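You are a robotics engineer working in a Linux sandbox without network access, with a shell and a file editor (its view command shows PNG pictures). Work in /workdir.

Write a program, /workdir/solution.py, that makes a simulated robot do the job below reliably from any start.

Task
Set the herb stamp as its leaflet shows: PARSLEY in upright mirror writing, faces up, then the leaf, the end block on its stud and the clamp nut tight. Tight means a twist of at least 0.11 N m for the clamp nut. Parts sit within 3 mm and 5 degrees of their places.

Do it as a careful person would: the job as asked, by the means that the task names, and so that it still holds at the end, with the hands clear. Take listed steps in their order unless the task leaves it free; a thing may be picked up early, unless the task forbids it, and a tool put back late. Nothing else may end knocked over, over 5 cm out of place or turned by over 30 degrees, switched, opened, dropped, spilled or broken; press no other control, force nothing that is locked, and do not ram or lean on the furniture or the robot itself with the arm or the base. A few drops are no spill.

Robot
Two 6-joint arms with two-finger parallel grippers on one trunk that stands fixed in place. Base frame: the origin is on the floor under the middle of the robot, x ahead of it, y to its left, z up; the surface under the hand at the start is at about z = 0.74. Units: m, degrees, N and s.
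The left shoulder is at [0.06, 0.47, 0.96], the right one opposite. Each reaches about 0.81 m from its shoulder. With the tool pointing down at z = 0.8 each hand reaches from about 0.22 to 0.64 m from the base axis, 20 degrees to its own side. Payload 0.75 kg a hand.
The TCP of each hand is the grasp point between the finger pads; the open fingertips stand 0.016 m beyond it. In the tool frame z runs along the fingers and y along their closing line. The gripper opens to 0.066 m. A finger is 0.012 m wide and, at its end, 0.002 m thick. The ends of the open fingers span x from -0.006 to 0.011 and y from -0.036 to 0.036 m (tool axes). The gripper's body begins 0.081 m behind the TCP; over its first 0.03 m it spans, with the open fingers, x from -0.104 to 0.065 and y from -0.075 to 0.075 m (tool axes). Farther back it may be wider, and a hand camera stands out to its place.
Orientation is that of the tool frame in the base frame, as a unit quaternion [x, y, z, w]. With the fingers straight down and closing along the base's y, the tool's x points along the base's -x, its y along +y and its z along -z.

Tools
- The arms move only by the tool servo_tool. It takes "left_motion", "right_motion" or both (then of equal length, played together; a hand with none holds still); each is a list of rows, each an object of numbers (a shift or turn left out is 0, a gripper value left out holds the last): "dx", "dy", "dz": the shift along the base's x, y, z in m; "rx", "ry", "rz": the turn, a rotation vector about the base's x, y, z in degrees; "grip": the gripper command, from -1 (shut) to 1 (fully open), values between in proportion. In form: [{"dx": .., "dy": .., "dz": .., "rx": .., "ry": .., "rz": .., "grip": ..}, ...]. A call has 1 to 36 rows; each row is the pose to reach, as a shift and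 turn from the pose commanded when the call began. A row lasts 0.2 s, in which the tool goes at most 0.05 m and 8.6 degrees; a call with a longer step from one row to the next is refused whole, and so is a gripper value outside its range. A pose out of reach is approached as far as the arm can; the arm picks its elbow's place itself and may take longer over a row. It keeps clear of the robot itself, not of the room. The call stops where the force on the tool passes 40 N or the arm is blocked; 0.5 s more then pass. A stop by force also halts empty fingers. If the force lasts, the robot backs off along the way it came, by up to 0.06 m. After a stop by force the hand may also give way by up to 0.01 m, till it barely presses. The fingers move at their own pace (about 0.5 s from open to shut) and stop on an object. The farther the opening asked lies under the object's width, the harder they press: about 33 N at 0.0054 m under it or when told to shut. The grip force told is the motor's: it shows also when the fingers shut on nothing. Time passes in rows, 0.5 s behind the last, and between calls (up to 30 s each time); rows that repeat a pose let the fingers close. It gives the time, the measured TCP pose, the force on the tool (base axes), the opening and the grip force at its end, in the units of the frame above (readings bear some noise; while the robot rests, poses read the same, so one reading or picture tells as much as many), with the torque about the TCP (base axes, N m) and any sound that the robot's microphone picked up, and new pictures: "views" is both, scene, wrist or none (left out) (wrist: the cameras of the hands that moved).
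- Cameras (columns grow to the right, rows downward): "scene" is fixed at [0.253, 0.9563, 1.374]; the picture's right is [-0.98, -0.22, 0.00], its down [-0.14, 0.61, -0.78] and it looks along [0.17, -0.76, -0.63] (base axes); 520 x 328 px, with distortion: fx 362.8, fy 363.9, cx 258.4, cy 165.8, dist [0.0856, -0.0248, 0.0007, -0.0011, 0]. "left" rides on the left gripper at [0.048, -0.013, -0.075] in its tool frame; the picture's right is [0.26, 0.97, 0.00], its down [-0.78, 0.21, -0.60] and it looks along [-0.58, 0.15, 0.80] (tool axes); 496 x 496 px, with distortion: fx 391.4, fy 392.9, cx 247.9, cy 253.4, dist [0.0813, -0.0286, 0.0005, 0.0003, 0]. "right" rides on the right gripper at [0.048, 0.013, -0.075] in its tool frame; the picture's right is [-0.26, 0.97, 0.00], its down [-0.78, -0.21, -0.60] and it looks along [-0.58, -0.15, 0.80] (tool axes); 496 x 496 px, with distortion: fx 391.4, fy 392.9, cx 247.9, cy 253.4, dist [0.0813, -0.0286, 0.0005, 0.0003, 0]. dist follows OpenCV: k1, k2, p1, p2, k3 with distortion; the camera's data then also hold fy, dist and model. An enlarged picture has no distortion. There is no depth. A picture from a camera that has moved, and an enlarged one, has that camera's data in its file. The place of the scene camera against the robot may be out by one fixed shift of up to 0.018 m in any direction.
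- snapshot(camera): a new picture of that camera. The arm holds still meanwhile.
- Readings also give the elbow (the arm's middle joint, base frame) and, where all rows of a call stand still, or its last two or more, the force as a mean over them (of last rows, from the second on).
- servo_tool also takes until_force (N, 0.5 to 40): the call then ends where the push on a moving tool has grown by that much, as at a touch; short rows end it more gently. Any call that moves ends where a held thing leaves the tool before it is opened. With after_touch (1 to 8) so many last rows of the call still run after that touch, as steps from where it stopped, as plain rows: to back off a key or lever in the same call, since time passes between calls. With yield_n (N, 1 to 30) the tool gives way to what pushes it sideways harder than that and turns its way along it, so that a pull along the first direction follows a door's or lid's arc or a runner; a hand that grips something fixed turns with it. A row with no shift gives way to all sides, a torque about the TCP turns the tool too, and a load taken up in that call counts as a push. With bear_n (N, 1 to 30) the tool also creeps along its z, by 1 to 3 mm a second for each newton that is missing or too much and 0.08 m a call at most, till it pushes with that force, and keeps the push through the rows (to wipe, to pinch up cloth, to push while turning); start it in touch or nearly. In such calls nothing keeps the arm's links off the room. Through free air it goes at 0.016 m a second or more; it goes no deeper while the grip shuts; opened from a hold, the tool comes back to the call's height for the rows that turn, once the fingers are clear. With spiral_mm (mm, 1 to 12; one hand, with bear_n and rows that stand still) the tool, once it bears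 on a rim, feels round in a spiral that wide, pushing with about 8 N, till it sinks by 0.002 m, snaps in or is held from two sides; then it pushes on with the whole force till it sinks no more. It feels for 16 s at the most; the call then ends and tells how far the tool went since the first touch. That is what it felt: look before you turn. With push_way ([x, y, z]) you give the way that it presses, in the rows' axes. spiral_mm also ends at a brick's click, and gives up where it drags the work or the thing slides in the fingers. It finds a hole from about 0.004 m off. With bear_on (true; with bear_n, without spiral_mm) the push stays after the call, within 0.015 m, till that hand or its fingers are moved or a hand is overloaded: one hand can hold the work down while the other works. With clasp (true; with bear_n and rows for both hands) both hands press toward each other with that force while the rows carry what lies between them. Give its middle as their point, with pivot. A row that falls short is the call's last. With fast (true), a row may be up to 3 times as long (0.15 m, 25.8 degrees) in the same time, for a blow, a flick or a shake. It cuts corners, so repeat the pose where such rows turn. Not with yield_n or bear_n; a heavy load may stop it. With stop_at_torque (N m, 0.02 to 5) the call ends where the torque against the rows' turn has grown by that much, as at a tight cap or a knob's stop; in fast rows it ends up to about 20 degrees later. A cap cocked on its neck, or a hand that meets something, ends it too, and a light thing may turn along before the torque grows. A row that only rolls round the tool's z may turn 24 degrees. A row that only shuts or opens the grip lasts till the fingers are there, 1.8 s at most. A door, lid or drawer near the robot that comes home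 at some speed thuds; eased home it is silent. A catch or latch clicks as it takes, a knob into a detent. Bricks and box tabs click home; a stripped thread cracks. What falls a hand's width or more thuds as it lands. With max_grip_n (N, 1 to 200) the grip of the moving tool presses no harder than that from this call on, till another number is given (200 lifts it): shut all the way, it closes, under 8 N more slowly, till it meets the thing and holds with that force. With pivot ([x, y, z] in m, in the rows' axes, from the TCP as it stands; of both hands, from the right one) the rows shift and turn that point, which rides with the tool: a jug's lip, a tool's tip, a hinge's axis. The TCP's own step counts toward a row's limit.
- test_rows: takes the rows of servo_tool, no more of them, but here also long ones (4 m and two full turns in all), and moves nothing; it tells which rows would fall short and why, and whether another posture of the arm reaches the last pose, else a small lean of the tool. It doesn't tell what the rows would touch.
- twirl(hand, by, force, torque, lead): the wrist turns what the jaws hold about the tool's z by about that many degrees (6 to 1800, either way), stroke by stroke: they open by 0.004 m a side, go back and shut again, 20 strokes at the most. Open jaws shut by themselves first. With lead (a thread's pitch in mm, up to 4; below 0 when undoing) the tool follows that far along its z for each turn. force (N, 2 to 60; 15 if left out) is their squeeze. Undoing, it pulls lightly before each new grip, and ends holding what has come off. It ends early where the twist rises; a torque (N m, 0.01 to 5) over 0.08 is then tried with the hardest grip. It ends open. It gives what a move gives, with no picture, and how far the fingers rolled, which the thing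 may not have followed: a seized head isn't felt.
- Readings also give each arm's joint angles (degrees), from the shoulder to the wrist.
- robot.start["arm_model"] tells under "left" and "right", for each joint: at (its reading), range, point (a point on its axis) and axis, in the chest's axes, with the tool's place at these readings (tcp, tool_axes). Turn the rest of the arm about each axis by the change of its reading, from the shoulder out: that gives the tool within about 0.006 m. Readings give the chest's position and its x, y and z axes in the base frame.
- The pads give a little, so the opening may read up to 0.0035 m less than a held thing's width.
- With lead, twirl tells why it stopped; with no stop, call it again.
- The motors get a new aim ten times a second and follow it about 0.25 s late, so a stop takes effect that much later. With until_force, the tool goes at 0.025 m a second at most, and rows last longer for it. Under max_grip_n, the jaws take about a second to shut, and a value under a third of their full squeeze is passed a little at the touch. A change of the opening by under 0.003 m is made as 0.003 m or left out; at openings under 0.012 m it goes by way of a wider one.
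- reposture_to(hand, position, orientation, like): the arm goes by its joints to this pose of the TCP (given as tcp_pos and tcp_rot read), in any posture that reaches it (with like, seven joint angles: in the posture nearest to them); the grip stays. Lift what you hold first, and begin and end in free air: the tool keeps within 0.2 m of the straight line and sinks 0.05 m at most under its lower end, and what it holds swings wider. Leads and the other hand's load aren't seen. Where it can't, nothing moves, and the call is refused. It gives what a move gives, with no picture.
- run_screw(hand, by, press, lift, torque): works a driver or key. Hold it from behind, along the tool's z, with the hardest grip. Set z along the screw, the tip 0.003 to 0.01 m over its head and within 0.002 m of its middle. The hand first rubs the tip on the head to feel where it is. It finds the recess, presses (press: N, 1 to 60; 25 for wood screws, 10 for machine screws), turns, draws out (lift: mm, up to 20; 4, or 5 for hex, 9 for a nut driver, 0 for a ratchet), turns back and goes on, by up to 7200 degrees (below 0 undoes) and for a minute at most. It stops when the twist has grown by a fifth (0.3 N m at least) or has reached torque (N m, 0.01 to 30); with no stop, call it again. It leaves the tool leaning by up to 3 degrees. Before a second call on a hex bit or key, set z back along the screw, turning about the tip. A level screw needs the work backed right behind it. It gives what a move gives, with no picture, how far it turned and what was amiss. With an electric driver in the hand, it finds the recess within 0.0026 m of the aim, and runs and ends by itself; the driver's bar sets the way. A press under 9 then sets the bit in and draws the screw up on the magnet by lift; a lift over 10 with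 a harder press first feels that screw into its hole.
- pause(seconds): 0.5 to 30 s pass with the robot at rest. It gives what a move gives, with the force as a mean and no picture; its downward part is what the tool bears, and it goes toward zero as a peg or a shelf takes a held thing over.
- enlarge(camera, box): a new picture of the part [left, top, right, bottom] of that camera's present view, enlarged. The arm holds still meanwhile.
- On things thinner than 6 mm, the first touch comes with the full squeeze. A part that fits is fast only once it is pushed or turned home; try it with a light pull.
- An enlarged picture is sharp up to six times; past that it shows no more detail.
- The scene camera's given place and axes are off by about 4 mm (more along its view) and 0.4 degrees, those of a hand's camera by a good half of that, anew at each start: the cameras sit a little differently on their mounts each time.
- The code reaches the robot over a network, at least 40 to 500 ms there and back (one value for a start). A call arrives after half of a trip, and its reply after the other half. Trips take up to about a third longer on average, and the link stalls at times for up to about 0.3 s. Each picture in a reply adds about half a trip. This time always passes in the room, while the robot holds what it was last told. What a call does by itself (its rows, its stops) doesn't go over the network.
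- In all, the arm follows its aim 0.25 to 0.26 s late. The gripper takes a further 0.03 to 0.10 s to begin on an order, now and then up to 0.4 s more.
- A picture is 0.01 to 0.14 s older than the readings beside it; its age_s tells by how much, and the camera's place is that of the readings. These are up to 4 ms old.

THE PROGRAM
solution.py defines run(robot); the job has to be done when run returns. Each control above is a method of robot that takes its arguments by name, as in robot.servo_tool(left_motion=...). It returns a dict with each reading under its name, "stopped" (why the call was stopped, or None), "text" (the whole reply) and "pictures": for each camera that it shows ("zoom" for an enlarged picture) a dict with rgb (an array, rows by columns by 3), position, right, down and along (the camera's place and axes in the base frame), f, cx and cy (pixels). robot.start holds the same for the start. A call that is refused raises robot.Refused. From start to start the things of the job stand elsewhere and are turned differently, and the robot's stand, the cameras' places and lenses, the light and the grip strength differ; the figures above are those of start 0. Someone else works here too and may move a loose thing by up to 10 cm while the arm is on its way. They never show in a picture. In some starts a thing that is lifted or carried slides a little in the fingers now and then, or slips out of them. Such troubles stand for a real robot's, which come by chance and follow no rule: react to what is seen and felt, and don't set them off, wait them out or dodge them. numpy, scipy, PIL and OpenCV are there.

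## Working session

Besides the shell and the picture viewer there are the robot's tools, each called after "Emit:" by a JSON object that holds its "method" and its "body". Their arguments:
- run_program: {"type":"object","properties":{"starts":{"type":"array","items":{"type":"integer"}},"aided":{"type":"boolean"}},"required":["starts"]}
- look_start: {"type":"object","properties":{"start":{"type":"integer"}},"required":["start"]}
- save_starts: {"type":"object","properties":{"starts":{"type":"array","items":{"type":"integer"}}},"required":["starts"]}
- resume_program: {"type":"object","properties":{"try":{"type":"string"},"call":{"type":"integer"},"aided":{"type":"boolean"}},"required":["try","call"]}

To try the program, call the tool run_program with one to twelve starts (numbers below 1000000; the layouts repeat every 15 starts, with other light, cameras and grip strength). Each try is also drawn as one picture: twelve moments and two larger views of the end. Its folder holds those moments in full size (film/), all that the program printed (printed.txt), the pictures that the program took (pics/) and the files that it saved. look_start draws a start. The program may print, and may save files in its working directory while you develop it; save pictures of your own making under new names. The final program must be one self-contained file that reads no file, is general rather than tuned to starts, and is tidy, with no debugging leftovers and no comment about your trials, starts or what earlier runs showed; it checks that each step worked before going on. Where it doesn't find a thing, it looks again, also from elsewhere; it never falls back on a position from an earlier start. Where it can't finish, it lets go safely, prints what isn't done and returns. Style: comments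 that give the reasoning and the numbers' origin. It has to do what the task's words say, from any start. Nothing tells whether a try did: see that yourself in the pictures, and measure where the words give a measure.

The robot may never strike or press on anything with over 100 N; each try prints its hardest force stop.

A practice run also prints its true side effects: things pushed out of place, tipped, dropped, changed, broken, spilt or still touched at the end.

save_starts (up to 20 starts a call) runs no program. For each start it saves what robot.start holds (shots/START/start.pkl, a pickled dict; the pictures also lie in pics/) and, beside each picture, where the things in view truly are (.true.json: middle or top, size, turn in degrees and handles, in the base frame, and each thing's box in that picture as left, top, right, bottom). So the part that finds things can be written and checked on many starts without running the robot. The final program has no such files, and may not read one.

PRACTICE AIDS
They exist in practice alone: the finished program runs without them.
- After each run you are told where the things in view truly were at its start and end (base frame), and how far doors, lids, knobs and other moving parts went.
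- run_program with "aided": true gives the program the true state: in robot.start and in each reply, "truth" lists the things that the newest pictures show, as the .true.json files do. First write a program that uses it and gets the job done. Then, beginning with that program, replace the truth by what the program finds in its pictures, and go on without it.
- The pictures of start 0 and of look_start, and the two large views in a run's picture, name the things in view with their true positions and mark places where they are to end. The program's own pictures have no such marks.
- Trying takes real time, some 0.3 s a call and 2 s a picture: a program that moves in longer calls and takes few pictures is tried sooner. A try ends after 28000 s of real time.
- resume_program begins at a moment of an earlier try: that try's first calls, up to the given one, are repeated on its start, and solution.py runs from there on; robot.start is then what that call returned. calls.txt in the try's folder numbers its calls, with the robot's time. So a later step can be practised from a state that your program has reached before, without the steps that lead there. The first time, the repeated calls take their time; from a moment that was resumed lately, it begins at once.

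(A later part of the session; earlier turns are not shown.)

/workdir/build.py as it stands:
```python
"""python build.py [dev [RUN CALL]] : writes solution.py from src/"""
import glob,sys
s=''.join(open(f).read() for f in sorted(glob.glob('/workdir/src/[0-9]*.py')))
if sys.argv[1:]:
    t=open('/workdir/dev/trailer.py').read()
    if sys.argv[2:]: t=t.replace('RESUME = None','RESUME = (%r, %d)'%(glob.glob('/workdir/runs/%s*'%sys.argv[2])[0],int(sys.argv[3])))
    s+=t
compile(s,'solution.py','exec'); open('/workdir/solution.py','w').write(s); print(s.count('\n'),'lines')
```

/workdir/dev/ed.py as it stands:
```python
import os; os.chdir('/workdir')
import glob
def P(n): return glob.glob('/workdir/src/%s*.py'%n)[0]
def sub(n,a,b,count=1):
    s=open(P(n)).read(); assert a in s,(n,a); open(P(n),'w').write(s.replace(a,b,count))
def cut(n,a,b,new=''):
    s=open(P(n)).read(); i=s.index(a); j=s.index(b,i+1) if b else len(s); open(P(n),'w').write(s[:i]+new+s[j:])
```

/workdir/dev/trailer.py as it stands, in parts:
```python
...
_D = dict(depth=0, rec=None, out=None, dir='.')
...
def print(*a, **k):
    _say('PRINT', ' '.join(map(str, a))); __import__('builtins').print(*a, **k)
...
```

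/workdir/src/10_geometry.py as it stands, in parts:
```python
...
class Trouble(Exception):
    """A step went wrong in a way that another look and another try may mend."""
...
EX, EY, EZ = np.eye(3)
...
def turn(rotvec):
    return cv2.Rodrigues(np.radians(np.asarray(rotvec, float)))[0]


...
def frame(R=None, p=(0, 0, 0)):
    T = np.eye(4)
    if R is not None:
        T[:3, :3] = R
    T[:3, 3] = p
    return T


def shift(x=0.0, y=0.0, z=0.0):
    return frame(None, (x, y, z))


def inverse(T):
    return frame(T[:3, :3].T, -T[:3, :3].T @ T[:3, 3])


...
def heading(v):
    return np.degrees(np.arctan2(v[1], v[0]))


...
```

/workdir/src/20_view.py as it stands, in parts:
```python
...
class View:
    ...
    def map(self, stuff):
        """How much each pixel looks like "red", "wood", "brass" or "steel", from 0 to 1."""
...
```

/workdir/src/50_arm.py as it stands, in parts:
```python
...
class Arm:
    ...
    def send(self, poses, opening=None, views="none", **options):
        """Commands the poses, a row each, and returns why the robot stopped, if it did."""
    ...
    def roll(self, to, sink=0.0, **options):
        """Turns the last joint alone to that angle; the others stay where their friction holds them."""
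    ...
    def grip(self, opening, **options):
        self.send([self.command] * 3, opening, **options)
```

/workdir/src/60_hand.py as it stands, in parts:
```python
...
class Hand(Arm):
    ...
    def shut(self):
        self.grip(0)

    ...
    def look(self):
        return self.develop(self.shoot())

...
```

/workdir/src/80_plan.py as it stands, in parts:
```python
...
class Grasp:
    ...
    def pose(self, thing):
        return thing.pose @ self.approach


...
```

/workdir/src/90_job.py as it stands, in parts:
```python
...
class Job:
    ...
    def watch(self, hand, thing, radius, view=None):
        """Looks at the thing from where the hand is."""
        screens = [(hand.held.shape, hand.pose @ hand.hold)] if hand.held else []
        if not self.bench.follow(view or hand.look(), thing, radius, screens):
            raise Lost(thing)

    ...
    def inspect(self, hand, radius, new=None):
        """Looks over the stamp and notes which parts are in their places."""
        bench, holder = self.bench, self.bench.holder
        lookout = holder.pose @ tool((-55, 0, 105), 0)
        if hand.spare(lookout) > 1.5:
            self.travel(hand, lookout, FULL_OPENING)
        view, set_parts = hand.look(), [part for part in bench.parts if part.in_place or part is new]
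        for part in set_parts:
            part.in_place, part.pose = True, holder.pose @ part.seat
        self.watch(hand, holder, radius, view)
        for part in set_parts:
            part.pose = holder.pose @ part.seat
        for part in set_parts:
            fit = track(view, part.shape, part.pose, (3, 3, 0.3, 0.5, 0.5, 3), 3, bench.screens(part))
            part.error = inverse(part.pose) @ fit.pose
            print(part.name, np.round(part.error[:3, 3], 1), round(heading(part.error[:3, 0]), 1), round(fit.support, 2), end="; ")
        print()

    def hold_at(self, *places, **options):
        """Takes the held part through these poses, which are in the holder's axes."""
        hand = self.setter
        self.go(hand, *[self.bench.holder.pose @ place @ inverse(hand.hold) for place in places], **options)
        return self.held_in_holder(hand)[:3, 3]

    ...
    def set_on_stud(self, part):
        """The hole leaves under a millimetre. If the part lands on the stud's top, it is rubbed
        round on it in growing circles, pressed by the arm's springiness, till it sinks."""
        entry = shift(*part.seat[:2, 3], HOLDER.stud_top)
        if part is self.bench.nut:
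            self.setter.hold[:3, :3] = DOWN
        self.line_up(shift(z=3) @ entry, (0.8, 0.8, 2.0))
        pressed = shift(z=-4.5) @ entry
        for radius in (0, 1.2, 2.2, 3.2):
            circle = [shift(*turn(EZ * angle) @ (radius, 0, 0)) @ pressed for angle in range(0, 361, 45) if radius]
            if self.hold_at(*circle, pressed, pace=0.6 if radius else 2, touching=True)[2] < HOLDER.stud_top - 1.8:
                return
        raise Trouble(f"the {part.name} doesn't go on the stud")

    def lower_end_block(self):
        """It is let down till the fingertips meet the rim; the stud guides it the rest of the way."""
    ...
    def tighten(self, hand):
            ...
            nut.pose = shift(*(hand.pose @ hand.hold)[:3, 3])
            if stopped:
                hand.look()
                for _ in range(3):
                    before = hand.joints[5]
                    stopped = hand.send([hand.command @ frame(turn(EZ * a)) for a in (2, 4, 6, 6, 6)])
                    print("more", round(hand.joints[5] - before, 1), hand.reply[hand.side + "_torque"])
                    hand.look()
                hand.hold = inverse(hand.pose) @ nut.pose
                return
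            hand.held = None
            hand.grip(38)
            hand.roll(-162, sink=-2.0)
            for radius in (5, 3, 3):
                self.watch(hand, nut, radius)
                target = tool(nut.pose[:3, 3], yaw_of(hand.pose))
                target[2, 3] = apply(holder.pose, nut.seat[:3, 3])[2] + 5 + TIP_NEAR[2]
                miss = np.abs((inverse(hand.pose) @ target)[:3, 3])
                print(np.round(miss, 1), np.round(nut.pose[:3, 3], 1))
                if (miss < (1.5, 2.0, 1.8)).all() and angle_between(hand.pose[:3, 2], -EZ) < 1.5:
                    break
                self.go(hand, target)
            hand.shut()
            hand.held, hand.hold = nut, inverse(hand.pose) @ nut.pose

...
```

```bash
cd /workdir && cat > solution.py <<'E'
import numpy as np
from scipy.spatial.transform import Rotation
def run(robot):
    z = Rotation.from_quat(robot.start['left_tcp_rot']).as_matrix()[:,2]
    def go(angles, tag, **k):
        r = robot.servo_tool(left_motion=[dict(zip(('rx','ry','rz'), map(float, z*a))) for a in angles], **k)
        T = {t['name']: t for t in r['truth']}
        print(tag, r['left_joint angles'][6], r['left_torque'][2], r['left_gripper_width'], T['clamp nut']['yaw'], T['end block']['yaw'], bool(r['stopped']), end=' | ')
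        return r
    robot.servo_tool(left_motion=[{}], views='wrist')
    go([4,8,10], 'a')
    for k in range(16): go([2.5], k)
    print()
    for t in (0.1,0.15,0.2,0.25,0.3,0.4):
        robot.servo_tool(left_motion=[{'grip':0.1}]*3); go([-8,-16,-24], 'back'); robot.servo_tool(left_motion=[{'grip':-1}]*4)
        go(np.arange(1,13)*3.0, 'stop%.2f'%t, stop_at_torque=t); print()
    robot.servo_tool(left_motion=[{'grip':0.1}]*3); robot.servo_tool(left_motion=[{'grip':-1}]*4)
    for k in range(10): go([-2.5], -k)
E
```

```text
(no output)
```

Emit:
{"method": "resume_program", "body": {"try": "020_start8", "call": 345, "aided": true}}

```text
start 8: the program ran to its end; ended at 1087 s after 54 calls; force stops 0; side effects: none; picture: runs/021_start8/film.png
truly, at the start (base frame, m): stamp holder middle [0.327, -0.011, 0.758], turned 83.0 degrees; letter e block middle [0.471, 0.503, 0.755], turned 5.0 degrees; letter s block middle [0.47, 0.116, 0.755], turned -27.0 degrees; letter a block middle [0.532, 0.475, 0.755], turned -34.0 degrees; letter p block middle [0.56, 0.181, 0.755], turned -139.0 degrees; leaf block middle [0.712, 0.416, 0.755], turned 39.0 degrees; letter y block middle [0.506, 0.198, 0.755], turned 45.0 degrees; letter r block middle [0.309, 0.264, 0.755], turned -154.0 degrees; letter l block middle [0.38, 0.167, 0.755], turned 44.0 degrees; end block middle [0.495, -0.078, 0.748], turned -115.0 degrees; clamp nut middle [0.437, 0.023, 0.746], turned -15.0 degrees; thumb nut middle [0.444, -0.22, 0.747], turned -90.0 degrees; letter t block middle [0.539, 0.329, 0.763], turned -90.0 degrees; letter f block middle [0.487, 0.413, 0.763], turned -90.0 degrees; letter board middle [0.539, 0.35, 0.746], turned -90.0 degrees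; letter v block middle [0.591, 0.287, 0.763], turned -90.0 degrees
truly, at the end (base frame, m): stamp holder middle [0.308, 0.074, 0.758], turned 68.0 degrees; letter e block middle [0.308, 0.074, 0.763], turned 68.0 degrees; letter s block middle [0.321, 0.105, 0.763], turned 68.0 degrees; letter a block middle [0.334, 0.137, 0.763], turned 67.0 degrees; letter p block middle [0.34, 0.152, 0.763], turned 67.0 degrees; leaf block middle [0.295, 0.042, 0.763], turned 68.0 degrees; letter y block middle [0.301, 0.058, 0.763], turned 68.0 degrees; letter r block middle [0.327, 0.121, 0.763], turned 67.0 degrees; letter l block middle [0.314, 0.089, 0.763], turned 68.0 degrees; end block middle [0.282, 0.009, 0.756], turned 68.0 degrees; clamp nut middle [0.305, -0.092, 0.753], turned 135.0 degrees; thumb nut middle [0.514, -0.21, 0.747], turned -90.0 degrees; clover die middle [0.459, -0.59, 0.747], turned -90.0 degrees; ribbon die middle [0.449, -0.51, 0.747], turned -90.0 degrees; square die middle [0.464, -0.67, 0.747], turned -90.0 degrees; bridge bar middle [0.439, -0.355, 0.746], turned -87.0 degrees
a 165.7 0.07 0.0 135.0 68.0 False | 0 162.8 0.03 0.0 135.0 68.0 False | 1 160.8 0.04 0.0 135.0 68.0 False | 2 157.7 0.05 0.0 135.0 68.0 False | 3 155.4 0.07 0.0 135.0 68.0 False | 4 152.8 0.04 0.0 135.0 68.0 False | 5 150.2 0.03 0.0 135.0 68.0 False | 6 147.6 0.03 0.0 135.0 68.0 False | 7 145.1 0.04 0.0 135.0 68.0 False | 8 142.6 0.03 0.0 135.0 68.0 False | 9 140.2 0.01 0.0 135.0 68.0 False | 10 137.5 0.05 0.0 135.0 68.0 False | 11 135.0 0.02 0.0 135.0 68.0 False | 12 132.4 0.01 0.0 135.0 68.0 False | 13 130.0 0.04 0.0 135.0 68.0 False | 14 127.3 0.05 0.0 135.0 68.0 False | 15 125.0 0.02 0.0 135.0 68.0 False | 
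back 148.1 -0.01 0.036 135.0 68.0 False | stop0.10 112.7 0.02 0.0 135.0 68.0 False | 
back 136.0 -0.02 0.036 135.0 68.0 False | stop0.15 101.1 0.04 0.0 135.0 68.0 False | 
back 124.1 -0.02 0.036 135.0 68.0 False | stop0.20 88.7 0.06 0.0 135.0 68.0 False | 
back 112.1 -0.03 0.036 135.0 68.0 False | stop0.25 76.9 0.04 0.0 135.0 68.0 False | 
back 99.7 -0.07 0.036 135.0 68.0 False | stop0.30 64.9 0.03 0.0 135.0 68.0 False | 
back 87.7 -0.05 0.036 135.0 68.0 False | stop0.40 53.0 0.0 0.0 135.0 68.0 False | 
0 54.9 -0.03 0.0 135.0 68.0 False | -1 57.4 -0.03 0.0 135.0 68.0 False | -2 59.8 -0.01 0.0 135.0 68.0 False | -3 62.4 0.01 0.0 135.0 68.0 False | -4 64.8 -0.02 0.0 135.0 68.0 False | -5 67.2 -0.05 0.0 135.0 68.0 False | -6 69.8 -0.04 0.0 135.0 68.0 False | -7 72.0 -0.06 0.0 135.0 68.0 False | -8 74.4 -0.01 0.0 135.0 68.0 False | -9 76.8 -0.04 0.0 135.0 68.0 False |
```

```bash
cd /workdir
cd dev && python - <<'E'
from ed import *
cut('90','''        pressed = shift(z=-4.5) @ entry''','''        raise Trouble(f"the {part.name} doesn't go''','''        pressed = shift(z=-4.5) @ entry
        for radius in (0, 1.0, 1.6, 2.4, 3.2):
            circle = [shift(*turn(EZ * angle) @ (radius, 0, 0)) @ pressed for angle in range(0, 361, 45) if radius]
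            miss = self.hold_at(*circle, pressed, pace=0.9 if radius else 2, touching=True) - entry[:3, 3]
            if miss[2] < -1.8:
                return
            pressed = shift(*np.clip(-miss[:2], -2.5, 2.5)) @ pressed
''')
cut('90','''                hand.look()
                for _ in range(3):''','''                hand.hold = inverse(hand.pose) @ nut.pose''','''                def rep(tag):
                    T = _D["rec"].truth
                    print(tag, round(hand.joints[5], 1), hand.reply["left_torque"][2], round(hand.opening, 1), T["clamp nut"]["yaw"], T["end block"]["yaw"], bool(hand.reply["stopped"]), end=" | ")
                hand.look(); rep("first")
                for t in (0.1, 0.15, 0.2, 0.25, 0.3, 0.4):
                    hand.grip(36); hand.roll(0); hand.shut()
                    hand.send([hand.command @ frame(turn(EZ * a)) for a in np.arange(1, 16) * 3.0], stop_at_torque=t); rep(t)
                print()
                hand.grip(36); hand.roll(0); hand.shut()
                for k in range(14):
                    hand.send([hand.command @ frame(turn(EZ * 2.5))]); rep("f")
                print()
                hand.grip(36); hand.shut()
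                for k in range(14):
                    hand.send([hand.command @ frame(turn(EZ * -2.5))]); rep("b")
                print()
                hand.grip(36); hand.shut()
                for k in range(18):
                    hand.send([hand.command @ frame(turn(EZ * 2.5))]); rep("f")
''')
sub('90','''            print(part.name, np.round(part.error[:3, 3], 1), round(heading(part.error[:3, 0]), 1), round(fit.support, 2), end="; ")
        print()
''','')
sub('90','''                print(np.round(miss, 1), np.round(nut.pose[:3, 3], 1))
''','')
E
cd .. && python build.py dev 019 211
```

```text
2014 lines
```

Emit:
{"method": "resume_program", "body": {"try": "019_start8", "call": 211, "aided": true}}

```text
start 8: the program ran to its end; ended at 1095 s after 209 calls; force stops 0; side effects: none; picture: runs/022_start8/film.png
truly, at the start (base frame, m): stamp holder middle [0.327, -0.011, 0.758], turned 83.0 degrees; letter e block middle [0.471, 0.503, 0.755], turned 5.0 degrees; letter s block middle [0.47, 0.116, 0.755], turned -27.0 degrees; letter a block middle [0.532, 0.475, 0.755], turned -34.0 degrees; letter p block middle [0.56, 0.181, 0.755], turned -139.0 degrees; leaf block middle [0.712, 0.416, 0.755], turned 39.0 degrees; letter y block middle [0.506, 0.198, 0.755], turned 45.0 degrees; letter r block middle [0.309, 0.264, 0.755], turned -154.0 degrees; letter l block middle [0.38, 0.167, 0.755], turned 44.0 degrees; end block middle [0.495, -0.078, 0.748], turned -115.0 degrees; clamp nut middle [0.437, 0.023, 0.746], turned -15.0 degrees; thumb nut middle [0.444, -0.22, 0.747], turned -90.0 degrees; letter t block middle [0.539, 0.329, 0.763], turned -90.0 degrees; letter f block middle [0.487, 0.413, 0.763],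 turned -90.0 degrees; letter board middle [0.539, 0.35, 0.746], turned -90.0 degrees; letter v block middle [0.591, 0.287, 0.763], turned -90.0 degrees
truly, at the end (base frame, m): stamp holder middle [0.314, 0.033, 0.758], turned 76.0 degrees; letter e block middle [0.313, 0.032, 0.763], turned 75.0 degrees; letter s block middle [0.321, 0.066, 0.763], turned 76.0 degrees; letter a block middle [0.33, 0.099, 0.763], turned 76.0 degrees; letter p block middle [0.334, 0.115, 0.763], turned 76.0 degrees; leaf block middle [0.305, -0.002, 0.763], turned 76.0 degrees; letter y block middle [0.309, 0.015, 0.763], turned 76.0 degrees; letter r block middle [0.326, 0.082, 0.763], turned 76.0 degrees; letter l block middle [0.318, 0.049, 0.763], turned 76.0 degrees; end block middle [0.297, -0.036, 0.756], turned 76.0 degrees; clamp nut middle [0.294, -0.047, 0.77], turned -106.0 degrees; clover die middle [0.459, -0.59, 0.747], turned -90.0 degrees; ribbon die middle [0.449, -0.51, 0.747], turned -90.0 degrees; square die middle [0.464, -0.67, 0.747], turned -90.0 degrees; piston middle [0.541, -0.555, 0.753], turned -90.0 degrees; bridge bar middle [0.439, -0.355, 0.746], turned -87.0 degrees
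0 None 295 [0.11, -0.07, 0.04] [-0.3  1.4  4. ]
1 None 323 [0.02, -0.04, 0.07] [-1.   0.6 -1. ]
2 None 323 [0.04, 0.06, 0.09] [-0.4 -0.9 -0.7]
3 None 323 [-0.1, -0.01, 0.04] [-1.6  2.2 -1. ]
4 None 324 [0.07, -0.01, 0.07] [-1.4  1.8  0.2]
5 None 323 [-0.02, -0.05, 0.05] [-1.8  2.7 -0.3]
6 stopped in row 14 (left hand): the torqu 258 [-0.04, 0.01, -0.14] [ 1.6  1.1 -0.5]
first 96.3 -0.13 24.3 -110.0 70.0 False | 0.1 -0.1 -0.26 24.3 -110.0 70.0 True | 0.15 1.3 -0.24 24.2 -110.0 70.0 True | 0.2 1.5 -0.24 24.2 -110.0 70.0 True | 0.25 2.3 -0.27 24.2 -110.0 70.0 True | 0.3 4.6 -0.15 24.2 -110.0 70.0 True | 0.4 10.5 -0.06 24.3 -112.0 70.0 True | 
f 1.4 0.19 24.2 -112.0 70.0 False | f 3.9 0.32 24.2 -112.0 70.0 False | f 6.3 0.39 24.2 -112.0 70.0 False | f 8.7 0.42 24.2 -112.0 70.0 False | f 11.4 0.41 24.3 -113.0 70.0 False | f 14.5 0.32 24.5 -113.0 70.0 False | f 16.6 0.37 24.5 -113.0 70.0 False | f 19.6 0.11 24.3 -114.0 70.0 False | f 22.2 0.14 24.3 -113.0 70.0 False | f 24.8 0.23 24.0 -114.0 70.0 False | f 26.9 0.27 23.8 -114.0 70.0 False | f 29.4 0.38 23.8 -114.0 70.0 False | f 32.0 0.37 23.8 -114.0 70.0 False | f 34.6 0.36 23.8 -114.0 70.0 False | 
b 34.0 -0.32 24.2 -114.0 70.0 False | b 31.4 -0.35 24.2 -114.0 70.0 False | b 28.9 -0.32 24.0 -113.0 70.0 False | b 26.2 -0.29 24.2 -113.0 70.0 False | b 23.4 -0.08 23.8 -113.0 70.0 False | b 20.7 -0.08 23.5 -113.0 70.0 False | b 18.2 -0.09 23.2 -113.0 70.0 False | b 16.1 -0.2 23.0 -113.0 71.0 False | b 13.5 -0.3 22.9 -112.0 71.0 False | b 10.9 -0.31 22.7 -112.0 71.0 False | b 8.0 -0.22 22.6 -112.0 71.0 False | b 5.3 0.01 0.0 -110.0 73.0 True | b 3.0 -0.02 0.0 -110.0 73.0 False | b 0.8 -0.02 0.0 -110.0 73.0 False | 
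f 2.5 0.02 0.0 -109.0 74.0 False | f 5.2 0.02 0.0 -109.0 74.0 False | f 7.6 0.03 0.0 -109.0 74.0 False | f 10.2 0.03 0.0 -109.0 74.0 False | f 12.6 0.03 0.0 -109.0 74.0 False | f 15.0 0.04 0.0 -109.0 74.0 False | f 17.5 0.0 0.0 -109.0 74.0 False | f 20.4 0.02 0.0 -109.0 74.0 False | f 22.7 0.04 0.0 -109.0 74.0 False | f 25.4 0.04 0.0 -109.0 74.0 False | f 27.8 0.05 0.0 -109.0 74.0 False | f 30.2 0.01 0.0 -109.0 74.0 False | f 32.8 0.08 0.0 -109.0 74.0 False | f 35.4 0.01 0.0 -109.0 74.0 False | f 38.0 0.02 0.0 -109.0 74.0 False | f 40.8 0.03 0.0 -109.0 74.0 False | f 42.9 0.05 0.0 -109.0 74.0 False | f 45.6 0.02 0.0 -109.0 74.0 False | the holder is not where it was
Looking for the holder
calls 421 sim 1094 real 221 cpu 47
```

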